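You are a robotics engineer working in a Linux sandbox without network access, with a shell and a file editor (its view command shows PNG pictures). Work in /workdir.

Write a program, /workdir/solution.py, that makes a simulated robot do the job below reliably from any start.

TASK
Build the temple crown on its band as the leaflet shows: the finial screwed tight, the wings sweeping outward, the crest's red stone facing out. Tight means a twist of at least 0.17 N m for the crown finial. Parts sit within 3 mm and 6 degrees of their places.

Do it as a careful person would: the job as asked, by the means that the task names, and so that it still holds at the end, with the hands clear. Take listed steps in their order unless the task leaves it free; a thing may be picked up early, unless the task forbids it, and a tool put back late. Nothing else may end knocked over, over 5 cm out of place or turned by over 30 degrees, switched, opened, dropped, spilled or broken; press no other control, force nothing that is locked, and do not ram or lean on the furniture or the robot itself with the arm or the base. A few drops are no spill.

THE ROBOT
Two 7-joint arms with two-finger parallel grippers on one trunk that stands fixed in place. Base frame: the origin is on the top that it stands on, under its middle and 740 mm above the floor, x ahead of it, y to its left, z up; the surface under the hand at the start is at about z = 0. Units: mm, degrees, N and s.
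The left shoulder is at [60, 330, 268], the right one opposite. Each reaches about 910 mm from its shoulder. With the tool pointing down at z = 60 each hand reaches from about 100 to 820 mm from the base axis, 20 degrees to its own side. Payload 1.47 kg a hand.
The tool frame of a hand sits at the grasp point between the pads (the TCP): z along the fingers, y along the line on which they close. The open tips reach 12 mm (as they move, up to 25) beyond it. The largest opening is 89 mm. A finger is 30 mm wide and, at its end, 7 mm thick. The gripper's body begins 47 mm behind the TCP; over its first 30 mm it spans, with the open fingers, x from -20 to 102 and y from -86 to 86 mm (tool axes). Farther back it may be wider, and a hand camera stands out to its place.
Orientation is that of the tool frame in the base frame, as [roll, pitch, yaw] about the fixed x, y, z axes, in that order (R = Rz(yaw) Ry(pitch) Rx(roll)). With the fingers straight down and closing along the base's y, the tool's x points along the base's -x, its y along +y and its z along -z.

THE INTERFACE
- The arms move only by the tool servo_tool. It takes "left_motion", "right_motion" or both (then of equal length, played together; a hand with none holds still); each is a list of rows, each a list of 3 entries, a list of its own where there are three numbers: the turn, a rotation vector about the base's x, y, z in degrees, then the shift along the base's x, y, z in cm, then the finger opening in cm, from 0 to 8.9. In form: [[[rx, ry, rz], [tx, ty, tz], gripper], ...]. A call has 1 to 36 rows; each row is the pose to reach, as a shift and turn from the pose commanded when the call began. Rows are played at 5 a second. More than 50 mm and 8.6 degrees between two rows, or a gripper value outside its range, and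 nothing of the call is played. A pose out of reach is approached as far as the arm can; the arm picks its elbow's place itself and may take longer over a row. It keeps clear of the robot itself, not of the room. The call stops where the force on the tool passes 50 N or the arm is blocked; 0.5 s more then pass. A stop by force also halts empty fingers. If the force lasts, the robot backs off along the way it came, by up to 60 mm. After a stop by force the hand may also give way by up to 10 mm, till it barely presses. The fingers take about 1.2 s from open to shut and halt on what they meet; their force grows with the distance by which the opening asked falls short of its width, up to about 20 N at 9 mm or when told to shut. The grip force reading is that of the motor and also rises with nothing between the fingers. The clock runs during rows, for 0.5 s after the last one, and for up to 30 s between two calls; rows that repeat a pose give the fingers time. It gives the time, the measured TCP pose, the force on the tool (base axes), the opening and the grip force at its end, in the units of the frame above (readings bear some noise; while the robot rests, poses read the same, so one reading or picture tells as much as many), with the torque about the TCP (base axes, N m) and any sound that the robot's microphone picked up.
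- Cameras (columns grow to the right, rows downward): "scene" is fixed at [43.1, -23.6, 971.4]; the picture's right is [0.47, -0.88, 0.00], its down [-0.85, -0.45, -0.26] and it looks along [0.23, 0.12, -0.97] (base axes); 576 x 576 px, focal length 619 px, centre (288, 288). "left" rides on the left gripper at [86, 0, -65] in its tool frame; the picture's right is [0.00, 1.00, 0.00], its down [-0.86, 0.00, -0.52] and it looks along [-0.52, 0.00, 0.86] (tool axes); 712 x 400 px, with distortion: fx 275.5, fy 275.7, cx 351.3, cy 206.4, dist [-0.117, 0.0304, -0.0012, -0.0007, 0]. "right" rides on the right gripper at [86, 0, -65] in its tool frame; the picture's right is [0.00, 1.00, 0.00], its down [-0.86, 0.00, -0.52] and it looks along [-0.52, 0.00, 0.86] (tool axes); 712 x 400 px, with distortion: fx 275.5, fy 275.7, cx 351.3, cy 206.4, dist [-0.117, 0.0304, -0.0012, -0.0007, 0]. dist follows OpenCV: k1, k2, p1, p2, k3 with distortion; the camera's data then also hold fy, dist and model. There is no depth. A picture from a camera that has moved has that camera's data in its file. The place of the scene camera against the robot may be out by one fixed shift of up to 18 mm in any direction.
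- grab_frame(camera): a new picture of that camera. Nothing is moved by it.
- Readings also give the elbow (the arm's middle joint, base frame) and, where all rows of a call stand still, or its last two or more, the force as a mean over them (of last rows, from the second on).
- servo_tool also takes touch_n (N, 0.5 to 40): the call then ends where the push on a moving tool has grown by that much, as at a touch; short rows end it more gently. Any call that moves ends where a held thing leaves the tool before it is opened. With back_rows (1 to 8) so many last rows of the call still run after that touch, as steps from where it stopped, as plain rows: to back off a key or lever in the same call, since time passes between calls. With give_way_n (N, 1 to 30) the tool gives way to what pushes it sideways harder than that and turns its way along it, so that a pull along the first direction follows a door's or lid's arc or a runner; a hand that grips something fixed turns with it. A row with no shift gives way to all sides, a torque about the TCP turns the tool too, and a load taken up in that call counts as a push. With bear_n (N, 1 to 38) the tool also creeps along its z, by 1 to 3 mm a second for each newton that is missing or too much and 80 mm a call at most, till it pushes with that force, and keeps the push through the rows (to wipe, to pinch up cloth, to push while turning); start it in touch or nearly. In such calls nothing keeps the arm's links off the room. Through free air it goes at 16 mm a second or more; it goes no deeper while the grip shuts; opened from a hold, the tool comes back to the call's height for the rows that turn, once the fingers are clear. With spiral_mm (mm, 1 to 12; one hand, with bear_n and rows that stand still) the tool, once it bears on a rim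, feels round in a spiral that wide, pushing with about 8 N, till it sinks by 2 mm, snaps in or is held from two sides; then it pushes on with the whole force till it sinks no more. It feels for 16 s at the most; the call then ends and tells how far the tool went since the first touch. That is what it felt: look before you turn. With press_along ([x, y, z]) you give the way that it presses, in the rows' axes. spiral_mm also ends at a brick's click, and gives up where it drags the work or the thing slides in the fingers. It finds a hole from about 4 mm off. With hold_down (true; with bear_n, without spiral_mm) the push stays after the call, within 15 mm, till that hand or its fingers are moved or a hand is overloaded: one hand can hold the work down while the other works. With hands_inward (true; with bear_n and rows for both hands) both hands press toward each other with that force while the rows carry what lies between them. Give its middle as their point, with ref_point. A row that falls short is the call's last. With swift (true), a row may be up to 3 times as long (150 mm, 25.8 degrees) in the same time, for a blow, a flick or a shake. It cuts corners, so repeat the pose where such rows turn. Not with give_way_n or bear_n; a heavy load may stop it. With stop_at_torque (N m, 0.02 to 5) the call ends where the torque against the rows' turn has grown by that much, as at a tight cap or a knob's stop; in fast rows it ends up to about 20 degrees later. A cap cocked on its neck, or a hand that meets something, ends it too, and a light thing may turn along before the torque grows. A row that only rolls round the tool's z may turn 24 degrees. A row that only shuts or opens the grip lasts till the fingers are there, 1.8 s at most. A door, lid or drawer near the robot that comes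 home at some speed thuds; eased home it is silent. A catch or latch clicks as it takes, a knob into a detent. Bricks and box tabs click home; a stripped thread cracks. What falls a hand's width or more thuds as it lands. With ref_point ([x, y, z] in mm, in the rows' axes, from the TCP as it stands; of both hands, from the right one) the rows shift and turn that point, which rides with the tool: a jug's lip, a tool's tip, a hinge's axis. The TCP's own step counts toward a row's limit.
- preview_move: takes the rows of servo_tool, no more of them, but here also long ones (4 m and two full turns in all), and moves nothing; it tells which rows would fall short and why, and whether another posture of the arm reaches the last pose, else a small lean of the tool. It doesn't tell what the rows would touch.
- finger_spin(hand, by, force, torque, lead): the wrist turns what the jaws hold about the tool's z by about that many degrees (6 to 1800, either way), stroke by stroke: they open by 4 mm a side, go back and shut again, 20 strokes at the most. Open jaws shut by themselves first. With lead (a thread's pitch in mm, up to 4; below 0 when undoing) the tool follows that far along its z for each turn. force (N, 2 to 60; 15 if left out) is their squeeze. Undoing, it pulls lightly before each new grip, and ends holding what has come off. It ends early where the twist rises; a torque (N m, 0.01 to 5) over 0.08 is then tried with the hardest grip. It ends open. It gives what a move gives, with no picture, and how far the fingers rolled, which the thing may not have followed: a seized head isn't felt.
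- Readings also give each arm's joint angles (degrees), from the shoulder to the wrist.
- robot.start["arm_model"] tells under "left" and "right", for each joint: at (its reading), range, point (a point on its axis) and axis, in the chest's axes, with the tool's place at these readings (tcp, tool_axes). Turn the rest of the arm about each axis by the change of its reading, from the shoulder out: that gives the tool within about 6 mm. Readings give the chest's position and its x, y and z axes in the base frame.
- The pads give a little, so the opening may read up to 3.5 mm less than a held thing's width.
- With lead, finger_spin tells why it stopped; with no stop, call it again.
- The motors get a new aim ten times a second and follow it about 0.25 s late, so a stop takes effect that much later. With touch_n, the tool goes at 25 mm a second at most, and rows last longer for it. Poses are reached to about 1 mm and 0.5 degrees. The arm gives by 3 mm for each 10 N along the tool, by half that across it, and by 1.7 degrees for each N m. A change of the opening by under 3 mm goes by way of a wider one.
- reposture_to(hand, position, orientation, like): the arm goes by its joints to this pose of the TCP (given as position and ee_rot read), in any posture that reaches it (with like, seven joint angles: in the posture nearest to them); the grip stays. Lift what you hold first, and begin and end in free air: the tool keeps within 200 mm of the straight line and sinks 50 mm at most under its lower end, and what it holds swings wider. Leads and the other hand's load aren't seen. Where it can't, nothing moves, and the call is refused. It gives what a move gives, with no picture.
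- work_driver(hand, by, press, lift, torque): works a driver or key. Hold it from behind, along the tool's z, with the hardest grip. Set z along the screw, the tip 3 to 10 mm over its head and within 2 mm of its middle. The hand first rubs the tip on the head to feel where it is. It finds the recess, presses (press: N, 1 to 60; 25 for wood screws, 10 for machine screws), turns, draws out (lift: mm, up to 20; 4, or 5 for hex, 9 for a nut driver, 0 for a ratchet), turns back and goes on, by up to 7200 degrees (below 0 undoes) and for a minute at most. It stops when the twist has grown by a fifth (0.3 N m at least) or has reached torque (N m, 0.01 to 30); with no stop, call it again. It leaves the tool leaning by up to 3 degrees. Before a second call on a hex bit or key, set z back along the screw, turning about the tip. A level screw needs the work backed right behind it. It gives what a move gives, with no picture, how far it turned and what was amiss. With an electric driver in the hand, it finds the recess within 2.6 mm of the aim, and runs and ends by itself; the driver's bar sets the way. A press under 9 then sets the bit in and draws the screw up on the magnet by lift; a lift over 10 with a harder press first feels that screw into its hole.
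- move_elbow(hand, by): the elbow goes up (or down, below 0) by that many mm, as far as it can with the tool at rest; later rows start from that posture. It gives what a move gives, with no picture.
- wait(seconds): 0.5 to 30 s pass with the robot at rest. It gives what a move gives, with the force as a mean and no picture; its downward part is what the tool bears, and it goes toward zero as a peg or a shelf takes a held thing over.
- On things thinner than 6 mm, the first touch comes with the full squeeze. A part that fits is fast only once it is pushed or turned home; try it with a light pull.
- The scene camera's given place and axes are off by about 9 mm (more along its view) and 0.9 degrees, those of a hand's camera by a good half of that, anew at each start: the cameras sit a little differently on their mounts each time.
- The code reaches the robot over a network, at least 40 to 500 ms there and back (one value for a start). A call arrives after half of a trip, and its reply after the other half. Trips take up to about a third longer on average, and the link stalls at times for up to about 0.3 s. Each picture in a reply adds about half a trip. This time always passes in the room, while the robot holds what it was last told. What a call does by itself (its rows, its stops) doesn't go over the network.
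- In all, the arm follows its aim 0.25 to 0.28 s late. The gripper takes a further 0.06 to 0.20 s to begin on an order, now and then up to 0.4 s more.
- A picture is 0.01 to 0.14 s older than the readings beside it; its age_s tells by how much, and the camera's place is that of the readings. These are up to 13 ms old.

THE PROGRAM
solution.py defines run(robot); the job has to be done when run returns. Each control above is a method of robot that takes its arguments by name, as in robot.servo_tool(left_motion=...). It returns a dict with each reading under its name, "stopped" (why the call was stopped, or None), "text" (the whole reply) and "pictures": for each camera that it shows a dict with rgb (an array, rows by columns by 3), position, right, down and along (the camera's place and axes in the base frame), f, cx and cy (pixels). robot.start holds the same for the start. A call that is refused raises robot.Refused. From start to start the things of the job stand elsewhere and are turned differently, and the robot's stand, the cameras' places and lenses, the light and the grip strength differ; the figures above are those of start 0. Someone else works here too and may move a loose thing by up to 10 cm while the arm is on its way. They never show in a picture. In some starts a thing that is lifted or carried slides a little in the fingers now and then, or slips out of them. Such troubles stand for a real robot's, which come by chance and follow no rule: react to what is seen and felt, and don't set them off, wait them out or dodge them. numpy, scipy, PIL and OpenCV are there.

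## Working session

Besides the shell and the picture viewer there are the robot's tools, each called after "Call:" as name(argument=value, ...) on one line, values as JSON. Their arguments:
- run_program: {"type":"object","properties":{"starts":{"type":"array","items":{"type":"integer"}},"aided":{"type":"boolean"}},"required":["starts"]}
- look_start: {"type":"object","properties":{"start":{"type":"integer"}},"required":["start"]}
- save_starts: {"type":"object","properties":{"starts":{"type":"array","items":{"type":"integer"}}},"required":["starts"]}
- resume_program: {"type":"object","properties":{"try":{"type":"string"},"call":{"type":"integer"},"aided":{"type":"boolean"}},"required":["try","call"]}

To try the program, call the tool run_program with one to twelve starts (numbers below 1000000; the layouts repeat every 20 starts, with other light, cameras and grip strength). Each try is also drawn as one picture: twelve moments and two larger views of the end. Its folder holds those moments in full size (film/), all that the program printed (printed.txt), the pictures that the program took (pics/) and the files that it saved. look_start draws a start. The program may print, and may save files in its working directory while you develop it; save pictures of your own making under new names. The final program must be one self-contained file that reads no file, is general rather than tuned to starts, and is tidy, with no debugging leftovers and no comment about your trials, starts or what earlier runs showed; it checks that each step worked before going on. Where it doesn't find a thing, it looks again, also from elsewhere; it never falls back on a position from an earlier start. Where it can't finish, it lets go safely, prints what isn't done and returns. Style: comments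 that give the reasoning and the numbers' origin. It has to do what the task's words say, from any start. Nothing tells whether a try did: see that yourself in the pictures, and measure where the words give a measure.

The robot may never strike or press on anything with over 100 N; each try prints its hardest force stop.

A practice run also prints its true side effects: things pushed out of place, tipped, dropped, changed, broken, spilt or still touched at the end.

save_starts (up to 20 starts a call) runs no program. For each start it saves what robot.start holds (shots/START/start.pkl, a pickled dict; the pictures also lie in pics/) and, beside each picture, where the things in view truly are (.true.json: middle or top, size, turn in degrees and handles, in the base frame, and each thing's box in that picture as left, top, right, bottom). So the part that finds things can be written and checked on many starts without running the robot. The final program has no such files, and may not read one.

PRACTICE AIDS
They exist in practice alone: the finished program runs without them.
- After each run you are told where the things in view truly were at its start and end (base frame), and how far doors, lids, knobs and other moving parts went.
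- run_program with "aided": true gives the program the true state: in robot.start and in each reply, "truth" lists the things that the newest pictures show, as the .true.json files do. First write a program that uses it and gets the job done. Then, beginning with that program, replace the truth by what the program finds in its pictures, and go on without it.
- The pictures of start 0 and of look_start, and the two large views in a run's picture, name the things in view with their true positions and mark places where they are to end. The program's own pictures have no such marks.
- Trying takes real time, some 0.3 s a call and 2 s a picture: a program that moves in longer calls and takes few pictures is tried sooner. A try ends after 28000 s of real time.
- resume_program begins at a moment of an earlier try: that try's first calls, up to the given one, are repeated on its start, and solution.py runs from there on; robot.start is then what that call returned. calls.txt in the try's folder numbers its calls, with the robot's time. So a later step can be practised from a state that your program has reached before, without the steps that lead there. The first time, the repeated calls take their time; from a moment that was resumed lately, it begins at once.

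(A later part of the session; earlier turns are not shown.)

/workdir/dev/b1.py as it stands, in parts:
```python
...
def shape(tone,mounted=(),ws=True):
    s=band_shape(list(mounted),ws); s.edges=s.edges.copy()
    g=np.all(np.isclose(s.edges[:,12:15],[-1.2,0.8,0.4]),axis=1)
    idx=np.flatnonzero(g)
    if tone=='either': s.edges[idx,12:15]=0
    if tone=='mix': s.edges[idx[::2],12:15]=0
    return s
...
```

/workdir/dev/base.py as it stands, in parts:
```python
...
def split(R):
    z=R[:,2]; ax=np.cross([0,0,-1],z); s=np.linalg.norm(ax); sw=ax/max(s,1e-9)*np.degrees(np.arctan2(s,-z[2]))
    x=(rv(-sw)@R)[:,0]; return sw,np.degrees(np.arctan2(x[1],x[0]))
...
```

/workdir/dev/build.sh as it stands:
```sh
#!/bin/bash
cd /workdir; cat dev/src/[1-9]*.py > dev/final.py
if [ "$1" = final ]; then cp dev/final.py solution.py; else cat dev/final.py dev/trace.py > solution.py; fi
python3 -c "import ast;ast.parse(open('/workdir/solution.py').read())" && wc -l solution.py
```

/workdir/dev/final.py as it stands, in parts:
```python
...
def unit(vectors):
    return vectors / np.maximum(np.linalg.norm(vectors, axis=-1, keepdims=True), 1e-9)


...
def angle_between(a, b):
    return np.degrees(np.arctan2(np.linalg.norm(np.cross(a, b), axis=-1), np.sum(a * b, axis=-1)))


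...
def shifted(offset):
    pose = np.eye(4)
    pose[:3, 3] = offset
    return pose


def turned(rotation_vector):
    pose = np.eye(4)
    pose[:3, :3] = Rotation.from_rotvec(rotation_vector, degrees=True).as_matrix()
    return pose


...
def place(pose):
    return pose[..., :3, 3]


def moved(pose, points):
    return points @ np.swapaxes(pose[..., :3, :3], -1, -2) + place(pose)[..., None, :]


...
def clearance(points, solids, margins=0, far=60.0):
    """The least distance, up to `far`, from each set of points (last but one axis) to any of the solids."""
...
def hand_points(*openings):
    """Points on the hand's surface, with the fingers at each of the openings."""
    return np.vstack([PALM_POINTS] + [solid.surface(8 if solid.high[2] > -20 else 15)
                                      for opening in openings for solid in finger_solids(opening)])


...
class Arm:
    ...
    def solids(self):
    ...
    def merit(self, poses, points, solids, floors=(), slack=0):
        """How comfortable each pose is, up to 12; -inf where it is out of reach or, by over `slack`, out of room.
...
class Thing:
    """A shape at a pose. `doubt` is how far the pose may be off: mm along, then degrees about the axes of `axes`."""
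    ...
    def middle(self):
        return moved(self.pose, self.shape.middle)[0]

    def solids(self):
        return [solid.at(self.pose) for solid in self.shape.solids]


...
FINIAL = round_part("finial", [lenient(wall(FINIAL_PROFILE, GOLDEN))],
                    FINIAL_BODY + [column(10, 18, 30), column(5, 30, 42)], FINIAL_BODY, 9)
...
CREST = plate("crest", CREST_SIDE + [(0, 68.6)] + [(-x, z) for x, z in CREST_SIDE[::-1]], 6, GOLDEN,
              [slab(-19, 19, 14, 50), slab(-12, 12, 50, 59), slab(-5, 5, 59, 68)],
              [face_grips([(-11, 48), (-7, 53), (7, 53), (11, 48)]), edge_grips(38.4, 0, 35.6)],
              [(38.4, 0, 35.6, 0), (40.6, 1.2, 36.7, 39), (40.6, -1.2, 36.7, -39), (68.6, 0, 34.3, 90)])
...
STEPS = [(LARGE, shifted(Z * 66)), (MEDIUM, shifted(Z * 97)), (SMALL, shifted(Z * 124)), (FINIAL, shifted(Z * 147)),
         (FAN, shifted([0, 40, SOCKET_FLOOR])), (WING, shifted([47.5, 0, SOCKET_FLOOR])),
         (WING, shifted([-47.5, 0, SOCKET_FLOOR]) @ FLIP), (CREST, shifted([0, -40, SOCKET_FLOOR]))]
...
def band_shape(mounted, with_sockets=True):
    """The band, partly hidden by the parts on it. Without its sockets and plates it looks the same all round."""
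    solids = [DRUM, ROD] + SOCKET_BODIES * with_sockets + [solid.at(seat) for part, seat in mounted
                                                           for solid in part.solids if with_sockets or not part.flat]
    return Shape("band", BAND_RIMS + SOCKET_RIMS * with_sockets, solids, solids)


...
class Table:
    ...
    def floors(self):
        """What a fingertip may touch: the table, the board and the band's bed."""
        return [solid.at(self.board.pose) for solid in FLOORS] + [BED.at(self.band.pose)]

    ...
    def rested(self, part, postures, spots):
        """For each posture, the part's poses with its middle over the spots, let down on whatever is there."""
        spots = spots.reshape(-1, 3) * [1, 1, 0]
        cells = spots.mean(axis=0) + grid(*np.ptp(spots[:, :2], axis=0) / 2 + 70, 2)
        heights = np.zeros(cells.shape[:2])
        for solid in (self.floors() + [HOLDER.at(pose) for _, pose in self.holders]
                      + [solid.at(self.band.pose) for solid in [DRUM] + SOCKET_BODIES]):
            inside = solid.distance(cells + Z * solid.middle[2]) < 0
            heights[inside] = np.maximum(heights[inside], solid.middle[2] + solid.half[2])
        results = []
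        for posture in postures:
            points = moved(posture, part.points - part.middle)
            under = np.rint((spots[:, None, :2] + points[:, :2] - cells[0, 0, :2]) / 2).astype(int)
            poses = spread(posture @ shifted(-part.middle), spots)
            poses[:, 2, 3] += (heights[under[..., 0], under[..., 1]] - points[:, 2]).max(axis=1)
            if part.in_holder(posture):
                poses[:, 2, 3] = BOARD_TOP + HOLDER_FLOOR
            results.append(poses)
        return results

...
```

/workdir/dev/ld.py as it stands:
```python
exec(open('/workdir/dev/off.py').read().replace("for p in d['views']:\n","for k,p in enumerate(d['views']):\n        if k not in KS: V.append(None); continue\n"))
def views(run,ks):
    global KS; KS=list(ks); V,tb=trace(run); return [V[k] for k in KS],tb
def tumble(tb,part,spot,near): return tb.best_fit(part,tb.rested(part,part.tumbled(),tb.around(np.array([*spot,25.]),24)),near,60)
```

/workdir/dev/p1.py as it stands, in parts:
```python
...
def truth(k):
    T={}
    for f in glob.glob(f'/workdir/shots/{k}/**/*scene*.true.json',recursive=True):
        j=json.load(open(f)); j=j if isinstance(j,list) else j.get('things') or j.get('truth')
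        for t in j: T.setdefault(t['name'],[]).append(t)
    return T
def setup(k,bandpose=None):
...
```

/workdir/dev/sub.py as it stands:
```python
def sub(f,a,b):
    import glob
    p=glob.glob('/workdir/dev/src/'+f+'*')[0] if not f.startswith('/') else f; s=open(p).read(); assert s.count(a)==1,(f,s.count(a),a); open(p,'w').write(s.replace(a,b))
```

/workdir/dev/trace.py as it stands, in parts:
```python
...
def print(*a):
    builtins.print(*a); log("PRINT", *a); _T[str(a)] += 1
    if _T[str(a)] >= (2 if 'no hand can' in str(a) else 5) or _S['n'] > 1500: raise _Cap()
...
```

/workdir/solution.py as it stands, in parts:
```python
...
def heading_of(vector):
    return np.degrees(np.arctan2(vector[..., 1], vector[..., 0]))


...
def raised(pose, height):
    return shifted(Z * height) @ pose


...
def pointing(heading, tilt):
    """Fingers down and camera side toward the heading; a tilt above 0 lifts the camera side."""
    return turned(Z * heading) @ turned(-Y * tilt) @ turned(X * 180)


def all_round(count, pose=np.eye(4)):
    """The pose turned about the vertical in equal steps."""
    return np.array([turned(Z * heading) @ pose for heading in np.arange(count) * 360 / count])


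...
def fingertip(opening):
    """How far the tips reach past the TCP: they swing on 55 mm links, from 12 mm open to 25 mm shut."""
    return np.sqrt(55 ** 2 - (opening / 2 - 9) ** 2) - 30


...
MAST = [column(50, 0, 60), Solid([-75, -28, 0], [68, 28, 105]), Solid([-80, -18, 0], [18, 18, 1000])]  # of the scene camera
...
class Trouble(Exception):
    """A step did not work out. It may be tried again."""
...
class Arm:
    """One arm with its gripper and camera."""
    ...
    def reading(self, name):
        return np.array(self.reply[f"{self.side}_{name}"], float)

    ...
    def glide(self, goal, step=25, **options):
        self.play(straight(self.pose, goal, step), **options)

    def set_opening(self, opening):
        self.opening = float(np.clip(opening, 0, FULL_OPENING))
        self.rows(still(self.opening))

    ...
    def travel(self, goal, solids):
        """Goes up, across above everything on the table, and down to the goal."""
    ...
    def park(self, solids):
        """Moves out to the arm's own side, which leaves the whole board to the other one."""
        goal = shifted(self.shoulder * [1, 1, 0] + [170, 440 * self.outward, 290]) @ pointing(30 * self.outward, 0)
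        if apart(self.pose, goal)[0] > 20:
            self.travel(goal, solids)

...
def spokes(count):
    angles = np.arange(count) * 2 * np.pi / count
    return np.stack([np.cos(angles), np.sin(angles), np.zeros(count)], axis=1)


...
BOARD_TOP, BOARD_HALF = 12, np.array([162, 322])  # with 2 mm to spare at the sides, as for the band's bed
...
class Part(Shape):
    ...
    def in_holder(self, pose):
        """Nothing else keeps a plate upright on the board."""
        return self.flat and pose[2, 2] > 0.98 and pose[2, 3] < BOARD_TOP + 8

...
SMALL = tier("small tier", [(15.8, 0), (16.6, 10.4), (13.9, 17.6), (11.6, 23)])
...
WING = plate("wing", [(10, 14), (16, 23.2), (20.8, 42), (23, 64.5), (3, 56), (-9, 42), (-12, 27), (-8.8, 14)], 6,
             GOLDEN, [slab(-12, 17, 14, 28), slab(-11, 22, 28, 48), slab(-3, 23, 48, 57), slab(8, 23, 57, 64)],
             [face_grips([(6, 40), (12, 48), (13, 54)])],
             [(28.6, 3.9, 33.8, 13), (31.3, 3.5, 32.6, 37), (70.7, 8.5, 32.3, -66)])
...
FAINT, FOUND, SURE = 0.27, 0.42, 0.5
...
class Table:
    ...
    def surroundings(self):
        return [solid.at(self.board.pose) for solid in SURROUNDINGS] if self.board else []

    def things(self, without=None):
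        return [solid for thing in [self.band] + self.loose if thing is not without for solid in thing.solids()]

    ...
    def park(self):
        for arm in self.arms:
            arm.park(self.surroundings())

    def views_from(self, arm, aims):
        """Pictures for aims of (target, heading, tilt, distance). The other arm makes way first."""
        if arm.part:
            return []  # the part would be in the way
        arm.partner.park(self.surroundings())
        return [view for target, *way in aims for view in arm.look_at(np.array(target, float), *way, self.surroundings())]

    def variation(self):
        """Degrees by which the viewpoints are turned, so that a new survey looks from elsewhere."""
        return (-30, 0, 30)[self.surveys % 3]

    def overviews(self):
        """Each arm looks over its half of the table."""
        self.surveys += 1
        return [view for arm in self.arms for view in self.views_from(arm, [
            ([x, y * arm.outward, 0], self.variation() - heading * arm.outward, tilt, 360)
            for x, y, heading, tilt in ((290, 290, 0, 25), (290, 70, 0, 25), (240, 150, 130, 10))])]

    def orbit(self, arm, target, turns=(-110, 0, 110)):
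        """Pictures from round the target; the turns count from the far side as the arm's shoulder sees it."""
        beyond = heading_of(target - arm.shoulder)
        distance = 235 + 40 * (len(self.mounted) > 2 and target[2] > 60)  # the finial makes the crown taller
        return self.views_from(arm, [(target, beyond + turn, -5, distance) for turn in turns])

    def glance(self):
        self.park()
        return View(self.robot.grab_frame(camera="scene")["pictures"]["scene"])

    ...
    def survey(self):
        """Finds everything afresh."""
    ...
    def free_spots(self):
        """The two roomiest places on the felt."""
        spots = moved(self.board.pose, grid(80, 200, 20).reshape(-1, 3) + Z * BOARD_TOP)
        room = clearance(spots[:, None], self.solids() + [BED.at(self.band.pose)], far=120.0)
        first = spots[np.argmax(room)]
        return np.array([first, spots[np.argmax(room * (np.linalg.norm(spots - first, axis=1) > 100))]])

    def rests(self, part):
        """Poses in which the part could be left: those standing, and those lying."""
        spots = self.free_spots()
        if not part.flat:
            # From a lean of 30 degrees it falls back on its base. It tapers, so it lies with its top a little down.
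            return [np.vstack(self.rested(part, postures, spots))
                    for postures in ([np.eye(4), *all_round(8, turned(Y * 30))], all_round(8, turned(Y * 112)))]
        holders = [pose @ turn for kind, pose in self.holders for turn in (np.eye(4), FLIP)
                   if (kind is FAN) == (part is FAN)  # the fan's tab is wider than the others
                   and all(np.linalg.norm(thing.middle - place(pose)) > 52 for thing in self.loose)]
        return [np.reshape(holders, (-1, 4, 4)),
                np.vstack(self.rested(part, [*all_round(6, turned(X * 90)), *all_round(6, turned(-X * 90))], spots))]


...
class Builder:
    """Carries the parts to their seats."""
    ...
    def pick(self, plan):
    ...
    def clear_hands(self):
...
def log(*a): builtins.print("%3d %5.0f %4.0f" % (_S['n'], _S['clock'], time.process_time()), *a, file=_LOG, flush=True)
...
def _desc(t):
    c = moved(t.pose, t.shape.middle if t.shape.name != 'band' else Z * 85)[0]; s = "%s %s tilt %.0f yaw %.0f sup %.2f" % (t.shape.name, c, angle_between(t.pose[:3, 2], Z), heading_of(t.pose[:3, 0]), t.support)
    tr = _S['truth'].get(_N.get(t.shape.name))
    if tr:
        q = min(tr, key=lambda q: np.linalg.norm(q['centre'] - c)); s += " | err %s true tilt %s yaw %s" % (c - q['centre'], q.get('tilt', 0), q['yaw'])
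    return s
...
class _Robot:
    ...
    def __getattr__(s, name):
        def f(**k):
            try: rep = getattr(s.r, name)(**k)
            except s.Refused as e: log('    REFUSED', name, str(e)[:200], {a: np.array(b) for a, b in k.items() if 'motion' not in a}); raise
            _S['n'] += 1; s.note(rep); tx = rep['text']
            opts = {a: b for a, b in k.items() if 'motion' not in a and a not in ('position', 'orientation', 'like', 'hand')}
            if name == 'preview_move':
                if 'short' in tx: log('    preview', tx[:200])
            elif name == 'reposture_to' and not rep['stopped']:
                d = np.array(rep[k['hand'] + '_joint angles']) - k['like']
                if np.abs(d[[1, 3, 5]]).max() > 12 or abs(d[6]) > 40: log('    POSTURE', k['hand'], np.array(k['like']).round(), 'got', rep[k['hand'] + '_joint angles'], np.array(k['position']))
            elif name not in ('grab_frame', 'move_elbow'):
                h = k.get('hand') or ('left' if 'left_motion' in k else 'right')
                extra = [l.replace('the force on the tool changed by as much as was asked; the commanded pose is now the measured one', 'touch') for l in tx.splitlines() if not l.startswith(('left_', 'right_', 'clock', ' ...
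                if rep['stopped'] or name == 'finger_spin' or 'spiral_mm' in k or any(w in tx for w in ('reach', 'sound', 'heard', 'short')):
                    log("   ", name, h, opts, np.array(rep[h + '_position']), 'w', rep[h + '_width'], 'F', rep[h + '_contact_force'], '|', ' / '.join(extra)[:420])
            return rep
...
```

View /workdir/view/c1.png

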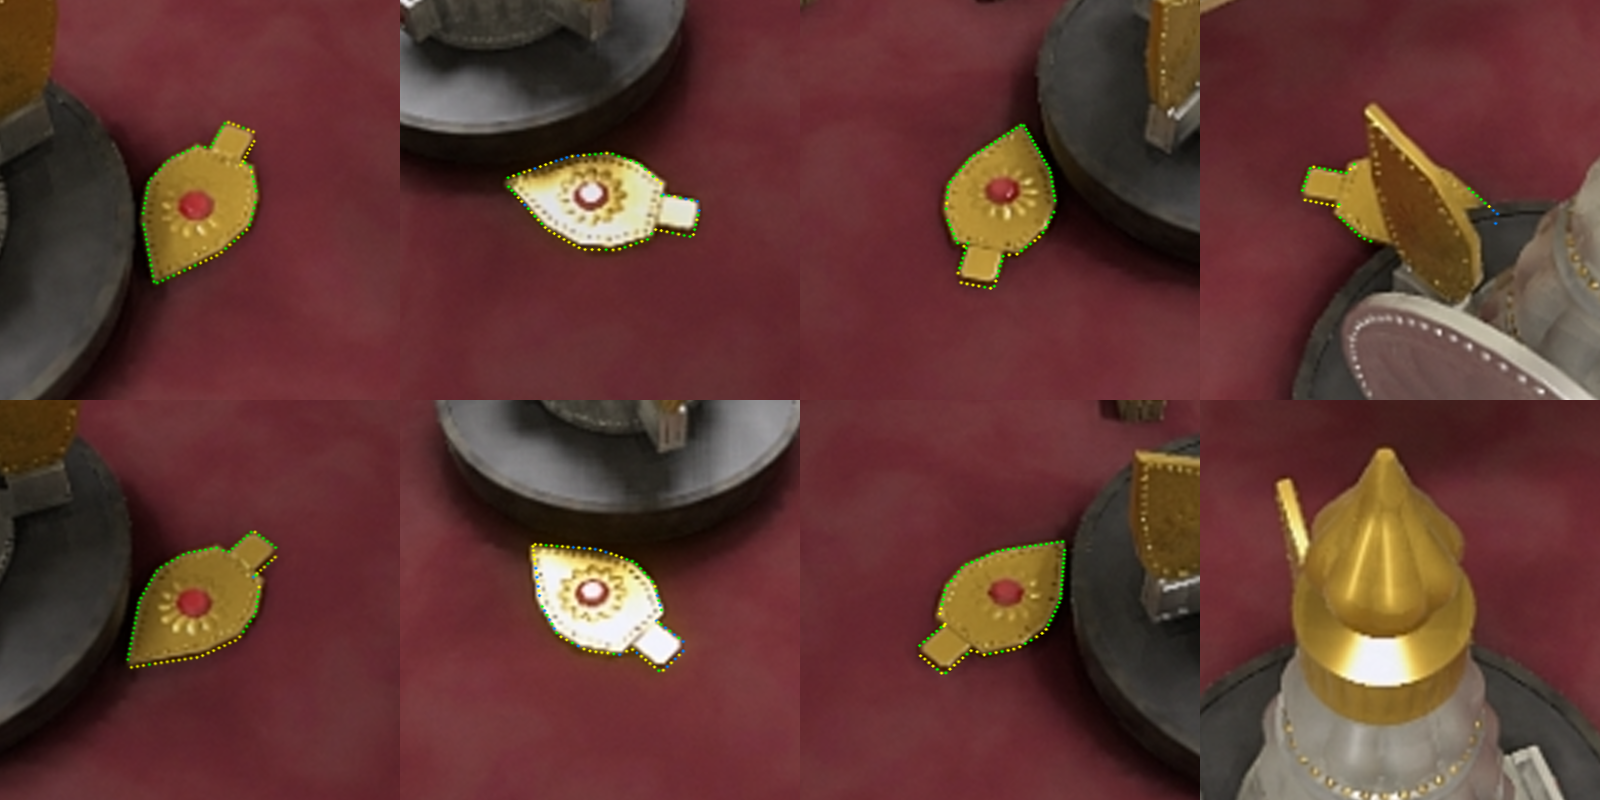

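```bash
cd /workdir; cat dev/p1.py; cat dev/hook.py; cat dev/mkx.sh; cat dev/mkstate.py | head -30
```

```text
exec(open('/workdir/dev/off.py').read())
import json
class R: pass
def truth(k):
    T={}
    for f in glob.glob(f'/workdir/shots/{k}/**/*scene*.true.json',recursive=True):
        j=json.load(open(f)); j=j if isinstance(j,list) else j.get('things') or j.get('truth')
        for t in j: T.setdefault(t['name'],[]).append(t)
    return T
def setup(k,bandpose=None):
    r=R(); r.start=pickle.load(open(f'/workdir/shots/{k}/start.pkl','rb')); b=Builder(r); T=truth(k); tb=b.table
    for a in b.arms:
        g=shifted(a.shoulder*[1,1,0]+[170,440*a.outward,290])@pointing(30*a.outward,0)
        a.reply=dict(a.reply); a.reply[a.side+'_position']=place(g); a.reply[a.side+'_ee_rot']=Rotation.from_matrix(g[:3,:3]).as_euler('xyz',degrees=True); a.reply[a.side+'_joint angles']=a.chain.solve(g[None])[0][0]
    t=T['bedded crown band'][0]; tb.band=Thing(BAND,shifted([*t['centre'][:2],0])@turned(Z*t['yaw']) if bandpose is None else bandpose); tb.board=Thing(BOARD,shifted([*T['red work board'][0]['centre'][:2],0]))
    for n,p in NM.items():
        for t in T[n]:
            P=shifted(t['centre'])@turned(-Y*t.get('tilt',0))@turned(Z*t['yaw']*p.flat)@shifted(-p.middle)
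            tb.loose.append(Thing(p,P))
            if p.flat: tb.holders.append((p,P))
    return b
def goals(tb,part,seat): return tb.band.pose@raised(seat,THREAD_LENGTH*(part is FINIAL))@(all_round(2) if part is FAN else part.spins)
def simulate(b,steps=range(8)):
    tb=b.table; out=''
    for i,(part,seat) in enumerate(STEPS):
        t0=time.time(); p=None
        if i in steps:
          p=b.plan([t for t in tb.loose if t.shape is part],goals(tb,part,seat))
          if p is None: out+=' | NONE '+part.name
          else:
            sc,arm,th,spin,G,g=p
            out+=' | %s%s%s w%.0f t%+.0f %.0f %.0fs'%('P' if G in part.pinches else '',arm.side[0],'',G.width,np.degrees(np.arctan2(g[2,0 if G.width<5 or not part.flat else 1],-g[2,2])),sc,time.time()-t0)
        tb.loose.remove(p.thing if p else [t for t in tb.loose if t.shape is part][0]); tb.mounted.append((part,seat)); tb.band.shape=band_shape(tb.mounted)
    return out
if __name__=='__main__' and sys.argv[0].endswith('p1.py'):
    for k in range(int(sys.argv[1]),20,2): print('%2d'%k,simulate(setup(k)),flush=True)

# ---- dev: forced drops
_DROPS = dict(@DROPS@)
_rng = None
_pick0 = Builder.pick
def _pick(s, plan):
    global _rng
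    _pick0(s, plan); arm = plan.arm; name = arm.part.name
    _rng = _rng or np.random.default_rng(int(abs(arm.robot.start['left_position'][0] * 100 + arm.robot.start['right_position'][1] * 10)) + @SEED@)
    if _DROPS.get(name, 0) > 0:
        _DROPS[name] -= 1
        up = overhead(arm.pose[None], hand_points(arm.width))[0]; mode = _rng.choice(3, p=[.4, .4, .2])
        if mode == 0: arm.glide(between(arm.pose, up, _rng.uniform(.15, 1)), 45)
        else:
            goal = up.copy(); target = np.array([330, _rng.choice([-60, 60]), 0.]) if mode == 1 else place(s.table.band.pose) + _rng.uniform(-40, 40, 3)
            goal[:2, 3] += (target - place(up))[:2] * (_rng.uniform(.1, 1) if mode == 1 else 1)
            arm.glide(up, 45); arm.glide(goal, 45)
        log('FORCED DROP', name, mode, place(arm.pose)); arm.set_opening(arm.width + 8); arm.set_opening(0)
        raise Trouble('forced drop of ' + name)
Builder.pick = _pick
#!/bin/bash
# usage: mkx.sh experiment.py
cd /workdir; python3 - <<'EOP'
import pickle,numpy as np
s=pickle.load(open('/workdir/dev/state.pkl','rb'))
open('/workdir/dev/state.txt','w').write('STATE=%r\n'%({'mounts':{k:v.tolist() for k,v in s['mounts'].items()},'band':s['band'].tolist(),'board':s['board'].tolist()},))
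EOP
dev/build.sh >/dev/null; cat dev/state.txt $1 >> solution.py
# usage: mkstate.py run  -> dev/state.pkl
import pickle,sys
d=pickle.load(open(f'/workdir/runs/{sys.argv[1]}/trace.pkl','rb')); pickle.dump({k:d[k] for k in('mounts','band','board')},open('/workdir/dev/state.pkl','wb')); print({k:d[k].round(1).tolist() for k in('band','board')})
```

```bash
cd /workdir; cat > /tmp/ed.py <<'E'
exec(open('/workdir/dev/sub.py').read())
sub('70','''        results = []
        for posture in postures:''','''        heights = cv2.erode(heights, np.ones((7, 7)))  # a part that barely overlaps a thing is rather beside it
        results = []
        for posture in postures:''')
E
python3 /tmp/ed.py
cat > dev/c2.py <<'E'
exec(open('/workdir/dev/ld.py').read())
V,tb=views('029_start5',[149,150,151,152,191,192,193,194]); tr=V[0].truth['leaf crest'][0]
tb.mounted=STEPS[:7]; tb.band.shape=band_shape(tb.mounted)
for vs in (V[:4],V[4:]):
    t=tumble(tb,CREST,(349,-87),vs); print(t.support,t.middle,angle_between(t.pose[:3,2],Z))
E
python3 dev/c2.py
cat > dev/mc.py <<'E'
exec(open('/workdir/dev/p1.py').read().split("if __name__")[0])
rng=np.random.default_rng(int(sys.argv[1]))
def can_pick(b,thing):
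    part=thing.shape; best=-np.inf
    for G in part.grips+part.pinches:
        picks=(thing.pose@part.spins[None]@G.poses[:,None]).reshape(-1,4,4); picks=picks[(picks[:,2,2]<-.4)&(np.abs(picks[:,2,1])<.5)]
        for arm in b.arms:
            if len(picks) and np.isfinite(arm.merit(picks,hand_points(G.approach,G.width),b.table.solids(without=thing),b.table.floors()).max()): return True
    return False
res=collections.defaultdict(list)
t0=time.time()
while time.time()-t0<400:
    k=rng.integers(20); b=setup(k); tb=b.table; i=rng.choice([0,2,3,4,5,6,7]); part,seat=STEPS[i]
    for p,s in STEPS[:i+1]: th=[t for t in tb.loose if t.shape is p][0]; tb.loose.remove(th)
    tb.mounted=STEPS[:i]; tb.band.shape=band_shape(tb.mounted)
    way=[th.middle,np.array([330,rng.choice([-60,60]),0]),place(tb.band.pose)]; u=rng.integers(2); spot=way[u]+(way[u+1]-way[u])*rng.uniform()+rng.normal(size=3)*30
    posture=turned(Z*rng.uniform(0,360))@(turned(X*90*rng.choice([-1,1])) if part.flat else turned(Y*rng.choice([0,112 if part is not FINIAL else 100,112 if part is not FINIAL else 100])))
    pose=posture@shifted(-part.middle); pose[:2,3]+=spot[:2]; P=moved(pose,part.edges[::3,:3])
    onb=(np.abs((P-place(tb.board.pose))[:,:2])<[160,320]).all(axis=1)
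    if onb.any()!=onb.all(): continue
    pose[2,3]+=12*onb.all()-P[:,2].min(); P=moved(pose,part.edges[::3,:3])
    if clearance(P[None],tb.solids())[0]<0: continue
    d=P[:,:2]-place(tb.band.pose)[:2]; r=np.linalg.norm(d,axis=1).min()
    if r<75:
        if r<45: continue
        pose[:2,3]+=unit(d.mean(axis=0))*(75-r+rng.uniform(0,15)); P=moved(pose,part.edges[::3,:3])
        if clearance(P[None],tb.solids())[0]<0 or (np.abs((P-place(tb.board.pose))[:,:2])<[160,320]).all()!=onb.all(): continue
    t=Thing(part,pose); tb.loose.append(t); ok=can_pick(b,t); res[part.name].append(ok)
    if not ok: print(k,part.name,t.middle.round(),'bed gap %.0f'%(np.linalg.norm(P[:,:2]-place(tb.band.pose)[:2],axis=1).min()-75),'other gap %.0f'%clearance(P[None],tb.solids(without=t))[0],'tilt %.0f'%angle_between(pose[:3,2],Z),flush=True)
print({k:(sum(v),len(v)) for k,v in res.items()})
E
sed -i 's/<400/<150/' dev/mc.py; (python3 dev/mc.py 0 > /tmp/m0.txt 2>&1 & python3 dev/mc.py 1 > /tmp/m1.txt 2>&1; wait); head -30 /tmp/m0.txt; tail -n1 /tmp/m0.txt /tmp/m1.txt
```

```text
0.6772931990764723 [342.91 -98.13  14.73] 90.99388018662633
0.6201825009000654 [342.86 -98.78  14.52] 91.75708180074548
14 wing [371.  43.  14.] bed gap 3 other gap 42 tilt 90
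12 wing [319. -58.  14.] bed gap 2 other gap 43 tilt 90
17 crest [400. -58.  14.] bed gap 9 other gap 39 tilt 90
1 finial [321.  24.  23.] bed gap 10 other gap 46 tilt 100
5 wing [ 336. -137.   14.] bed gap 6 other gap 47 tilt 90
16 crest [274. -99.  14.] bed gap 11 other gap 49 tilt 90
2 wing [ 217. -135.   14.] bed gap 5 other gap 40 tilt 90
18 wing [ 237. -148.   14.] bed gap 120 other gap 12 tilt 90
2 crest [294. -78.  14.] bed gap 2 other gap 42 tilt 90
12 small tier [304. -14.  27.] bed gap 10 other gap 42 tilt 112
2 wing [295. -84.  14.] bed gap 7 other gap 44 tilt 90
12 wing [238.  19.  14.] bed gap 1 other gap 36 tilt 90
3 wing [355. -56.  14.] bed gap 4 other gap 38 tilt 90
17 wing [ 277. -203.   14.] bed gap 2 other gap 45 tilt 90
4 small tier [300. -92.  27.] bed gap 14 other gap 54 tilt 112
19 small tier [ 334. -192.   27.] bed gap 13 other gap 37 tilt 112
11 wing [221. -26.  14.] bed gap 9 other gap 40 tilt 90
8 wing [261.  85.  14.] bed gap 12 other gap 41 tilt 90
18 finial [365. -68.  23.] bed gap 9 other gap 31 tilt 100
3 crest [255. -16.  14.] bed gap 3 other gap 36 tilt 90
0 wing [252. -16.  14.] bed gap 1 other gap 42 tilt 90
14 finial [353.  52.  23.] bed gap 3 other gap 37 tilt 100
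9 wing [377.  63.  14.] bed gap 14 other gap 43 tilt 90
4 wing [ 238. -349.   14.] bed gap 201 other gap 9 tilt 90
2 crest [313. -34.  14.] bed gap 0 other gap 40 tilt 90
18 wing [305. -41.  14.] bed gap 3 other gap 16 tilt 90
4 crest [ 281. -138.   14.] bed gap 10 other gap 28 tilt 90
16 wing [ 319. -159.   14.] bed gap 3 other gap 29 tilt 90
{'wing': (72, 88), 'crest': (38, 44), 'small tier': (45, 48), 'finial': (56, 59), 'fan': (38, 38), 'large tier': (46, 46)}
==> /tmp/m0.txt <==
{'wing': (72, 88), 'crest': (38, 44), 'small tier': (45, 48), 'finial': (56, 59), 'fan': (38, 38), 'large tier': (46, 46)}

==> /tmp/m1.txt <==
{'wing': (75, 86), 'fan': (45, 45), 'small tier': (50, 56), 'crest': (42, 48), 'finial': (55, 60), 'large tier': (45, 45)}
```

```bash
cd /workdir; cat > /tmp/ed.py <<'E'
exec(open('/workdir/dev/sub.py').read())
sub('80','''        for arm in self.arms:
            arm.missed.clear()
        raise Trouble(f"no hand can get the {part.name} to its place")
''','''        for arm in self.arms:
            arm.missed.clear()
        if part.in_holder(things[0].pose):
            raise Trouble(f"no hand can get the {part.name} to its place")
        self.drag(things[0])

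    def drag(self, thing):
        """Draws a part that is too hemmed in for any grip into the open, with the shut fingers bearing on its top."""
        table, points = self.table, moved(thing.pose, thing.shape.points)
        shift = table.way_out(thing)
        top = np.r_[thing.middle[:2], points[:, 2].max() + 5]
        leans = np.vstack([all_round(12, turned(Y * lean) @ pointing(heading, 0))
                           for lean in (0, 15, 30, 45) for heading in (90, -90)])
        tools = shifted(top) @ leans @ shifted(-Z * fingertip(0))
        merits = [np.min([arm.merit(shifted(shift * share) @ tools, hand_points(0), table.solids(without=thing),
                                    table.floors()) for share in (0, 0.5, 1)], axis=0) - 2 * tools[:, 2, 2]
                  for arm in self.arms]
        if not np.isfinite(np.max(merits)):
            raise Trouble(f"no hand can get at the {thing.shape.name}")
        which, best = np.unravel_index(np.argmax(merits), np.shape(merits))
        arm, tool = self.arms[which], tools[best]
        arm.set_opening(0)
        arm.travel(raised(tool, 50), table.surroundings())
        arm.glide(raised(tool, -15), 4, touch_n=2)
        table.vacated = [thing.middle + shift]
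        arm.glide(shifted(shift) @ arm.pose, 4, bear_n=3, press_along=[0, 0, -1])
        arm.glide(raised(arm.pose, 30), 10)
''')
sub('70','''    def rests(self, part):''','''    def way_out(self, thing):
        """The level shift of 60 mm that takes the thing clearest of the others, and if it can toward the middle."""
        points, shifts = moved(thing.pose, thing.shape.points), spokes(24) * 60
        solids = self.solids(without=thing) + self.floors()[1 + (points[:, 2].min() > BOARD_TOP - 4):]
        room = np.mean([np.sqrt(3 + np.maximum(clearance(points + shifts[:, None] * share, solids + MAST), -3))
                        for share in (0.1, 0.4, 0.7, 1)], axis=0)
        return shifts[np.argmax(room - np.linalg.norm(thing.middle + shifts - place(self.board.pose), axis=1) / 100)]

    def rests(self, part):''')
E
python3 /tmp/ed.py
cat > dev/x6.py <<'E'

def _exp(robot):
    b = Builder(robot); tb = b.table; tb.survey()
    def lay(part, k):
        thing = [t for t in tb.loose if t.shape is part][0]; tb.park(); tb.scenes = tb.scenes[:1] + [tb.glance()]
        plan = b.plan([thing], thing.pose[None]); b.pick(plan); arm = plan.arm
        free = tb.free_spots()[0]; out = unit((free - place(tb.band.pose)) * [1, 1, 0])
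        spot = place(tb.band.pose) + out * 115
        goal = shifted(spot + Z * 75) @ pointing(heading_of(spot - arm.shoulder), 60 if not part.flat else 0)
        if part.flat: goal = raised(goal, 25) @ turned(X * 15)
        else: goal = shifted(spot + Z * 60) @ turned(Z * heading_of(spot - arm.shoulder)) @ turned(-Y * 65) @ shifted(-place(arm.pose)) @ turned(-Z * heading_of(arm.pose[:3, 0])) @ shifted(place(arm.pose)) @ shifted(-place(arm.pose)) @ np.eye(4) if 0 else goal
        arm.travel(goal, tb.surroundings()); arm.set_opening(arm.width + 12); arm.part = None; b.clear_hands()
    def find(part):
        b.clear_hands(); tb.survey(); return [t for t in tb.loose if t.shape is part and not part.in_holder(t.pose)]
    for k, part in enumerate((WING, CREST, SMALL, FINIAL)):
        try:
            if part is not SMALL or 1: lay(part, k)
            ts = find(part)
            if not ts: log('NOT FOUND', part.name); continue
            t = ts[-1]; log('BEFORE', _desc(t), 'shift', tb.way_out(t)); b.drag(t)
            ts = find(part)
            if ts: log('AFTER', _desc(ts[-1]))
        except Trouble as e: log('T', e); b.clear_hands(); tb.survey()
_run = _exp
_rows = Arm.rows
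def _r(s, rows, **o):
    _rows(s, rows, **o)
    if 'bear_n' in o: log('BEAR', s.reply['text'][:300].replace('\n', ' / '), place(s.pose), s.reading('contact_force'))
Arm.rows = _r
E
dev/build.sh; cat dev/x6.py >> solution.py
```

```text
1802 solution.py
```

Call:
run_program(starts=[16], aided=true)

```text
start 16: the program ran to its end; ended at 2707 s after 1261 calls; force stops 0; side effects: none; picture: runs/030_start16/film.png
truly, at the start (base frame, mm): bedded crown band middle [382.0, -89.0, 85.0], turned 80.0 degrees; large crown tier middle [163.0, -74.0, 28.0], turned -96.0 degrees; medium crown tier middle [274.0, 41.0, 26.0], turned -99.0 degrees; small crown tier middle [426.0, 201.0, 24.0], turned -7.0 degrees; round crown fan middle [355.0, -250.0, 60.0], turned -90.0 degrees; leaf crest middle [195.0, -250.0, 48.0], turned -90.0 degrees; crown wing middle [275.0, -205.0, 46.0], turned -90.0 degrees; crown wing middle [275.0, -305.0, 46.0], turned -90.0 degrees; crown finial middle [244.0, 188.0, 33.0], turned -157.0 degrees; crown leaflet middle [611.0, -21.0, 133.0], turned -89.0 degrees; folded blue t-shirt middle [345.0, -536.0, 29.0], turned -90.0 degrees; folded blue t-shirt middle [359.0, -534.0, 9.0], turned -91.0 degrees; red work board middle [320.0, -50.0, 13.0], turned -90.0 degrees; yellow polishing cloth middle [541.0, 341.0, 20.0]; washing basket middle [385.0, 394.0, 30.0], turned -90.0 degrees; blue work t-shirt middle [299.0, 390.0, 50.0]
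truly, at the end (base frame, mm): bedded crown band middle [382.0, -89.0, 85.0], turned 80.0 degrees; large crown tier middle [163.0, -74.0, 28.0], turned -96.0 degrees; medium crown tier middle [274.0, 41.0, 26.0], turned -99.0 degrees; small crown tier middle [369.0, 35.0, 28.0], turned 61.0 degrees; round crown fan middle [355.0, -250.0, 60.0], turned -90.0 degrees; leaf crest middle [320.0, -1.0, 14.0], turned -49.0 degrees; crown wing middle [275.0, -205.0, 46.0], turned -90.0 degrees; crown wing middle [376.0, 65.0, 14.0], turned -35.0 degrees; crown finial middle [320.0, -4.0, 26.0], turned -30.0 degrees; folded blue t-shirt middle [345.0, -536.0, 29.0], turned -90.0 degrees; folded blue t-shirt middle [359.0, -534.0, 9.0], turned -91.0 degrees
truly, parts that move: red gift box inner wall turns from 90 (shut) to 0 (open) degrees: -0 at the start, -0 to -0 on the way, -0 at the end
```

```bash
cd /workdir; V='xxxx' W=330 dev/lg 030_start16 | grep 'BEFORE\|AFTER\|BEAR\|NOT FOUND\| T \|TROUBLE\|tumbled\|changed sp\|touch_n.: 2' | sed 's/stopped in row.*//' | cut -c1-260
```

```text
176   322   49   changed spots [[373.0, 67.0], [287.0, -312.0]]
177   322   49   changed spots [[373.0, 67.0], [287.0, -312.0]]
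197   353   65   tumbled [30, 31, 32, 33] wing [374.8  64.3  14.7] tilt 89 yaw -35 sup 0.77 | err [-0.2 -0.7  0.7] true tilt 90 yaw -35.0
200   376   65 BEFORE wing [374.8  64.3  14. ] tilt 90 yaw -35 sup 0.77 | err [-0.2 -0.7 -0. ] true tilt 90 yaw -35.0 shift [30. 52.  0.]
205   390   66     servo_tool left {'touch_n': 2} [373.9  64.5  40.1] w 0.3 F [-0.7, -1.7, 0.5] | 
206   394   66 BEAR clock: 393.8 / left_position: [404.1, 116.4, 36.3] / left_ee_rot: [179.9, 0.0, 89.8] / left_contact_force: [-1.2, -1.4, 2.2] / left_wrist_torque: [0.03, 0.04, 0.0] / left_width: 0.3 / left_grasp_force: 14.5 / left_joint angles: [30.3, 9.3, 
267   499   72   changed spots [[373.0, 67.0], [286.0, -312.0]]
268   499   72   changed spots [[373.0, 67.0], [286.0, -312.0]]
288   528   87   tumbled [45, 46, 47, 48] wing [375.4  64.8  14.5] tilt 90 yaw -35 sup 0.71 | err [-0.6 -0.2  0.5] true tilt 90 yaw -35.0
291   551   87 AFTER wing [375.4  64.8  14. ] tilt 90 yaw -35 sup 0.71 | err [-0.6 -0.2  0. ] true tilt 90 yaw -35.0
380   702   99   changed spots [[318.0, 1.0], [209.0, -253.0]]
381   702   99   changed spots [[319.0, 1.0], [373.0, 67.0], [209.0, -253.0], [285.0, -311.0]]
401   732  115   tumbled [61, 62, 63, 64] wing [322.   -1.2  14.7] tilt 89 yaw 147 sup 0.40 | err [-54.  -66.2   0.7] true tilt 90 yaw -35.0
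401   732  127   tumbled [61, 62, 63, 64] crest [320.8  -0.1  15. ] tilt 88 yaw -49 sup 0.67 | err [0.8 0.9 1. ] true tilt 90 yaw -49.0
435   814  143   tumbled [67, 68, 69, 70] wing [ 271.7 -195.4   44. ] tilt 169 yaw -94 sup 0.25 | err [-3.3  9.6 -2. ] true tilt 0 yaw -90.0
458   866  158   tumbled [71, 72, 73, 74] wing [374.9  64.9  14.7] tilt 91 yaw -35 sup 0.68 | err [-1.1 -0.1  0.7] true tilt 90 yaw -35.0
461   887  158 BEFORE crest [320.8  -0.1  15. ] tilt 88 yaw -49 sup 0.67 | err [0.8 0.9 1. ] true tilt 90 yaw -49.0 shift [-52. -30.   0.]
466   902  159     servo_tool left {'touch_n': 2} [321.3  -0.1  39.9] w 0.0 F [-0.4, -0.3, 1.3] | 
467   906  159 BEAR clock: 906.0 / left_position: [268.7, -30.1, 37.9] / left_ee_rot: [-179.9, 0.1, -179.8] / left_contact_force: [0.4, -0.5, 0.2] / left_wrist_torque: [0.0, 0.01, 0.03] / left_width: 0.0 / left_grasp_force: 16.5 / left_joint angles: [53.0, 10.
528  1018  169   changed spots [[318.0, 1.0], [208.0, -253.0]]
529  1018  169   changed spots [[318.0, 1.0], [373.0, 67.0], [209.0, -253.0], [286.0, -311.0]]
549  1050  185   tumbled [86, 87, 88, 89] wing [321.2  -1.8  14.9] tilt 90 yaw 147 sup 0.40 | err [-54.8 -66.8   0.9] true tilt 90 yaw -35.0
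549  1050  196   tumbled [86, 87, 88, 89] crest [320.5  -0.5  14.5] tilt 89 yaw -49 sup 0.70 | err [0.5 0.5 0.5] true tilt 90 yaw -49.0
569  1110  211   tumbled [90, 91, 92] wing [ 183.5 -244.2   35.1] tilt 64 yaw -54 sup 0.41 | err [-91.5 -39.2 -10.9] true tilt 0 yaw -90.0
588  1152  227   tumbled [93, 94, 95, 96] wing [ 276.8 -213.8   55.9] tilt 156 yaw 116 sup 0.25 | err [ 1.8 -8.8  9.9] true tilt 0 yaw -90.0
611  1202  243   tumbled [97, 98, 99, 100] wing [375.1  64.5  14.6] tilt 90 yaw -35 sup 0.76 | err [-0.9 -0.5  0.6] true tilt 90 yaw -35.0
614  1225  243 AFTER crest [320.5  -0.5  14. ] tilt 90 yaw -49 sup 0.70 | err [0.5 0.5 0. ] true tilt 90 yaw -49.0
700  1376  257   changed spots [[357.0, 23.0], [426.0, 201.0]]
701  1376  257   changed spots [[347.0, 30.0], [209.0, -253.0], [286.0, -311.0], [426.0, 201.0]]
721  1406  261   tumbled [113, 114, 115, 116] small tier [354.4  24.9  27.4] tilt 121 yaw -21 sup 0.55 | err [ 0.4 -0.1  0.4] true tilt 114 yaw 51.0
721  1406  276   tumbled [113, 114, 115, 116] wing [357.6  41.3  24.3] tilt 89 yaw 151 sup 0.30 | err [-18.4 -23.7  10.3] true tilt 90 yaw -35.0
721  1406  286   tumbled [113, 114, 115, 116] crest [363.9  48.5  30.9] tilt 105 yaw 179 sup 0.24 | err [43.9 49.5 16.9] true tilt 90 yaw -49.0
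741  1465  301   tumbled [117, 118, 119, 120] wing [447.9 221.2  42.2] tilt 114 yaw 48 sup 0.22 | err [ 71.9 156.2  28.2] true tilt 90 yaw -35.0
741  1465  312   tumbled [117, 118, 119, 120] crest [452.1 220.9  37.3] tilt 124 yaw 61 sup 0.23 | err [132.1 221.9  23.3] true tilt 90 yaw -49.0
763  1525  327   tumbled [121, 122, 123, 124] wing [ 282.6 -218.9   43.3] tilt 22 yaw 151 sup 0.24 | err [  7.6 -13.9  -2.7] true tilt 0 yaw -90.0
763  1525  337   tumbled [121, 122, 123, 124] crest [ 269.2 -217.    39.1] tilt 54 yaw 81 sup 0.16 | err [ -50.8 -216.    25.1] true tilt 90 yaw -49.0
783  1580  354   tumbled [125, 126, 127, 128] wing [321.   -2.4  13.7] tilt 91 yaw 110 sup 0.36 | err [-55.  -67.4  -0.3] true tilt 90 yaw -35.0
783  1580  365   tumbled [125, 126, 127, 128] crest [320.7  -0.5  14.4] tilt 89 yaw -50 sup 0.72 | err [0.7 0.5 0.4] true tilt 90 yaw -49.0
806  1644  382   tumbled [129, 130, 131, 132] wing [375.1  64.9  14.9] tilt 89 yaw -35 sup 0.73 | err [-0.9 -0.1  0.9] true tilt 90 yaw -35.0
809  1668  382 BEFORE small tier [354.4  24.9  27.4] tilt 121 yaw -33 sup 0.55 | err [ 0.4 -0.1  0.4] true tilt 114 yaw 51.0 shift [-30. -52.   0.]
814  1683  383     servo_tool left {'touch_n': 2} [354.2  25.8  70.3] w 0.0 F [-0.6, -1.2, 0.5] | 
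815  1687  383 BEAR clock: 1687.3 / left_position: [325.8, -21.1, 57.9] / left_ee_rot: [179.7, -0.7, 90.4] / left_contact_force: [0.3, 11.9, 7.0] / left_wrist_torque: [0.19, -0.04, 0.08] / left_width: 0.0 / left_grasp_force: 16.4 / left_joint angles: [47.3, 11
878  1804  397   changed spots [[357.0, 23.0], [426.0, 201.0]]
879  1804  397   changed spots [[347.0, 30.0], [209.0, -253.0], [286.0, -311.0], [426.0, 201.0]]
899  1834  400   tumbled [144, 145, 146, 147] small tier [354.4  24.7  27.2] tilt 112 yaw -41 sup 0.59 | err [ 0.4 -0.3  0.2] true tilt 110 yaw 52.0
899  1834  415   tumbled [144, 145, 146, 147] wing [333.1   4.6  19.2] tilt 92 yaw -59 sup 0.26 | err [-42.9 -60.4   5.2] true tilt 90 yaw -35.0
899  1834  426   tumbled [144, 145, 146, 147] crest [371.2  47.9  33.3] tilt 92 yaw 148 sup 0.26 | err [51.2 48.9 19.3] true tilt 90 yaw -49.0
919  1893  441   tumbled [148, 149, 150, 151] wing [450.1 221.4  41.8] tilt 118 yaw -53 sup 0.24 | err [ 74.1 156.4  27.8] true tilt 90 yaw -35.0
919  1893  452   tumbled [148, 149, 150, 151] crest [449.8 215.6  42.1] tilt 41 yaw -99 sup 0.24 | err [129.8 216.6  28.1] true tilt 90 yaw -49.0
940  1954  470   tumbled [152, 153, 154, 155] wing [ 269.4 -218.7   28.4] tilt 87 yaw 58 sup 0.26 | err [ -5.6 -13.7 -17.6] true tilt 0 yaw -90.0
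940  1954  481   tumbled [152, 153, 154, 155] crest [ 273.1 -217.3   58.3] tilt 18 yaw 90 sup 0.17 | err [ -46.9 -216.3   44.3] true tilt 90 yaw -49.0
960  2014  498   tumbled [156, 157, 158, 159] wing [320.7   1.6  14.6] tilt 90 yaw -71 sup 0.38 | err [-55.3 -63.4   0.6] true tilt 90 yaw -35.0
960  2014  510   tumbled [156, 157, 158, 159] crest [320.7  -0.6  14.7] tilt 90 yaw -49 sup 0.71 | err [0.7 0.4 0.7] true tilt 90 yaw -49.0
983  2082  527   tumbled [160, 161, 162, 163] wing [375.   64.9  15.1] tilt 91 yaw -35 sup 0.71 | err [-1.  -0.1  1.1] true tilt 90 yaw -35.0
986  2105  527 AFTER small tier [354.4  24.7  27.2] tilt 112 yaw -37 sup 0.59 | err [ 0.4 -0.3  0.2] true tilt 110 yaw 52.0
1072  2264  545   changed spots [[350.0, 18.0], [248.0, 188.0]]
1073  2264  546   changed spots [[352.0, 31.0], [209.0, -253.0], [285.0, -311.0], [249.0, 188.0]]
1093  2293  549   tumbled [176, 177, 178, 179] small tier [369.  35.  29.] tilt 92 yaw -20 sup 0.54 | err [ 0. -0.  1.] true tilt 92 yaw 61.0
1093  2293  552   tumbled [176, 177, 178, 179] finial [326.2  -2.5  34.9] tilt 18 yaw 60 sup 0.36 | err [6.2 1.5 8.9] true tilt 101 yaw -30.0
1093  2293  568   tumbled [176, 177, 178, 179] wing [325.6   5.5  23.9] tilt 113 yaw -93 sup 0.35 | err [-50.4 -59.5   9.9] true tilt 90 yaw -35.0
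1093  2293  579   tumbled [176, 177, 178, 179] crest [325.8   3.4  20.2] tilt 83 yaw -47 sup 0.38 | err [5.8 4.4 6.2] true tilt 90 yaw -49.0
1113  2353  583   tumbled [180, 181, 182, 183] finial [223.7 214.   33.1] tilt 135 yaw 90 sup 0.03 | err [-96.3 218.    7.1] true tilt 101 yaw -30.0
1113  2353  598   tumbled [180, 181, 182, 183] wing [224.8 212.9  41.8] tilt 28 yaw -153 sup 0.06 | err [-151.2  147.9   27.8] true tilt 90 yaw -35.0
1113  2353  608   tumbled [180, 181, 182, 183] crest [223.8 212.4  46.5] tilt 177 yaw -90 sup 0.07 | err [-96.2 213.4  32.5] true tilt 90 yaw -49.0
1135  2416  612   tumbled [184, 185, 186, 187] finial [ 286.8 -199.6   36.7] tilt 95 yaw 175 sup 0.25 | err [ -33.2 -195.6   10.7] true tilt 101 yaw -30.0
1135  2416  628   tumbled [184, 185, 186, 187] wing [ 276.3 -214.2   44.9] tilt 6 yaw -73 sup 0.30 | err [ 1.3 -9.2 -1.1] true tilt 0 yaw -90.0
1135  2416  639   tumbled [184, 185, 186, 187] crest [ 275.4 -214.8   46.2] tilt 3 yaw -76 sup 0.27 | err [ -44.6 -213.8   32.2] true tilt 90 yaw -49.0
1155  2477  644   tumbled [188, 189, 190, 191] finial [317.5  -4.   28.2] tilt 115 yaw 44 sup 0.35 | err [-2.5  0.   2.2] true tilt 101 yaw -30.0
1155  2477  666   tumbled [188, 189, 190, 191] wing [320.8   2.3  15.3] tilt 93 yaw -70 sup 0.40 | err [-55.2 -62.7   1.3] true tilt 90 yaw -35.0
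1155  2477  678   tumbled [188, 189, 190, 191] crest [320.6  -0.7  15. ] tilt 91 yaw -49 sup 0.68 | err [0.6 0.3 1. ] true tilt 90 yaw -49.0
1178  2544  683   tumbled [192, 193, 194, 195] finial [388.   72.   21.4] tilt 107 yaw -159 sup 0.29 | err [68.  76.  -4.6] true tilt 101 yaw -30.0
1178  2544  699   tumbled [192, 193, 194, 195] wing [375.   64.3  14. ] tilt 87 yaw -34 sup 0.79 | err [-1.  -0.7  0. ] true tilt 90 yaw -35.0
1198  2597  703   tumbled [196, 197, 198] finial [ 196.  -245.2   35.7] tilt 80 yaw 117 sup 0.25 | err [-124.  -241.2    9.7] true tilt 101 yaw -30.0
1217  2628  708   tumbled [199, 200, 201, 202] finial [ 291.8 -301.9   42.6] tilt 42 yaw -0 sup 0.19 | err [ -28.2 -297.9   16.6] true tilt 101 yaw -30.0
1238  2664  711   tumbled [203, 204, 205, 206] finial [174.2 -65.   33.6] tilt 60 yaw 135 sup 0.59 | err [-145.8  -61.     7.6] true tilt 101 yaw -30.0
1258  2698  715   tumbled [207, 208, 209, 210] finial [ 492.3 -134.2   20.3] tilt 98 yaw 180 sup 0.19 | err [ 172.3 -130.2   -5.7] true tilt 101 yaw -30.0
1261  2707  715 NOT FOUND finial
```

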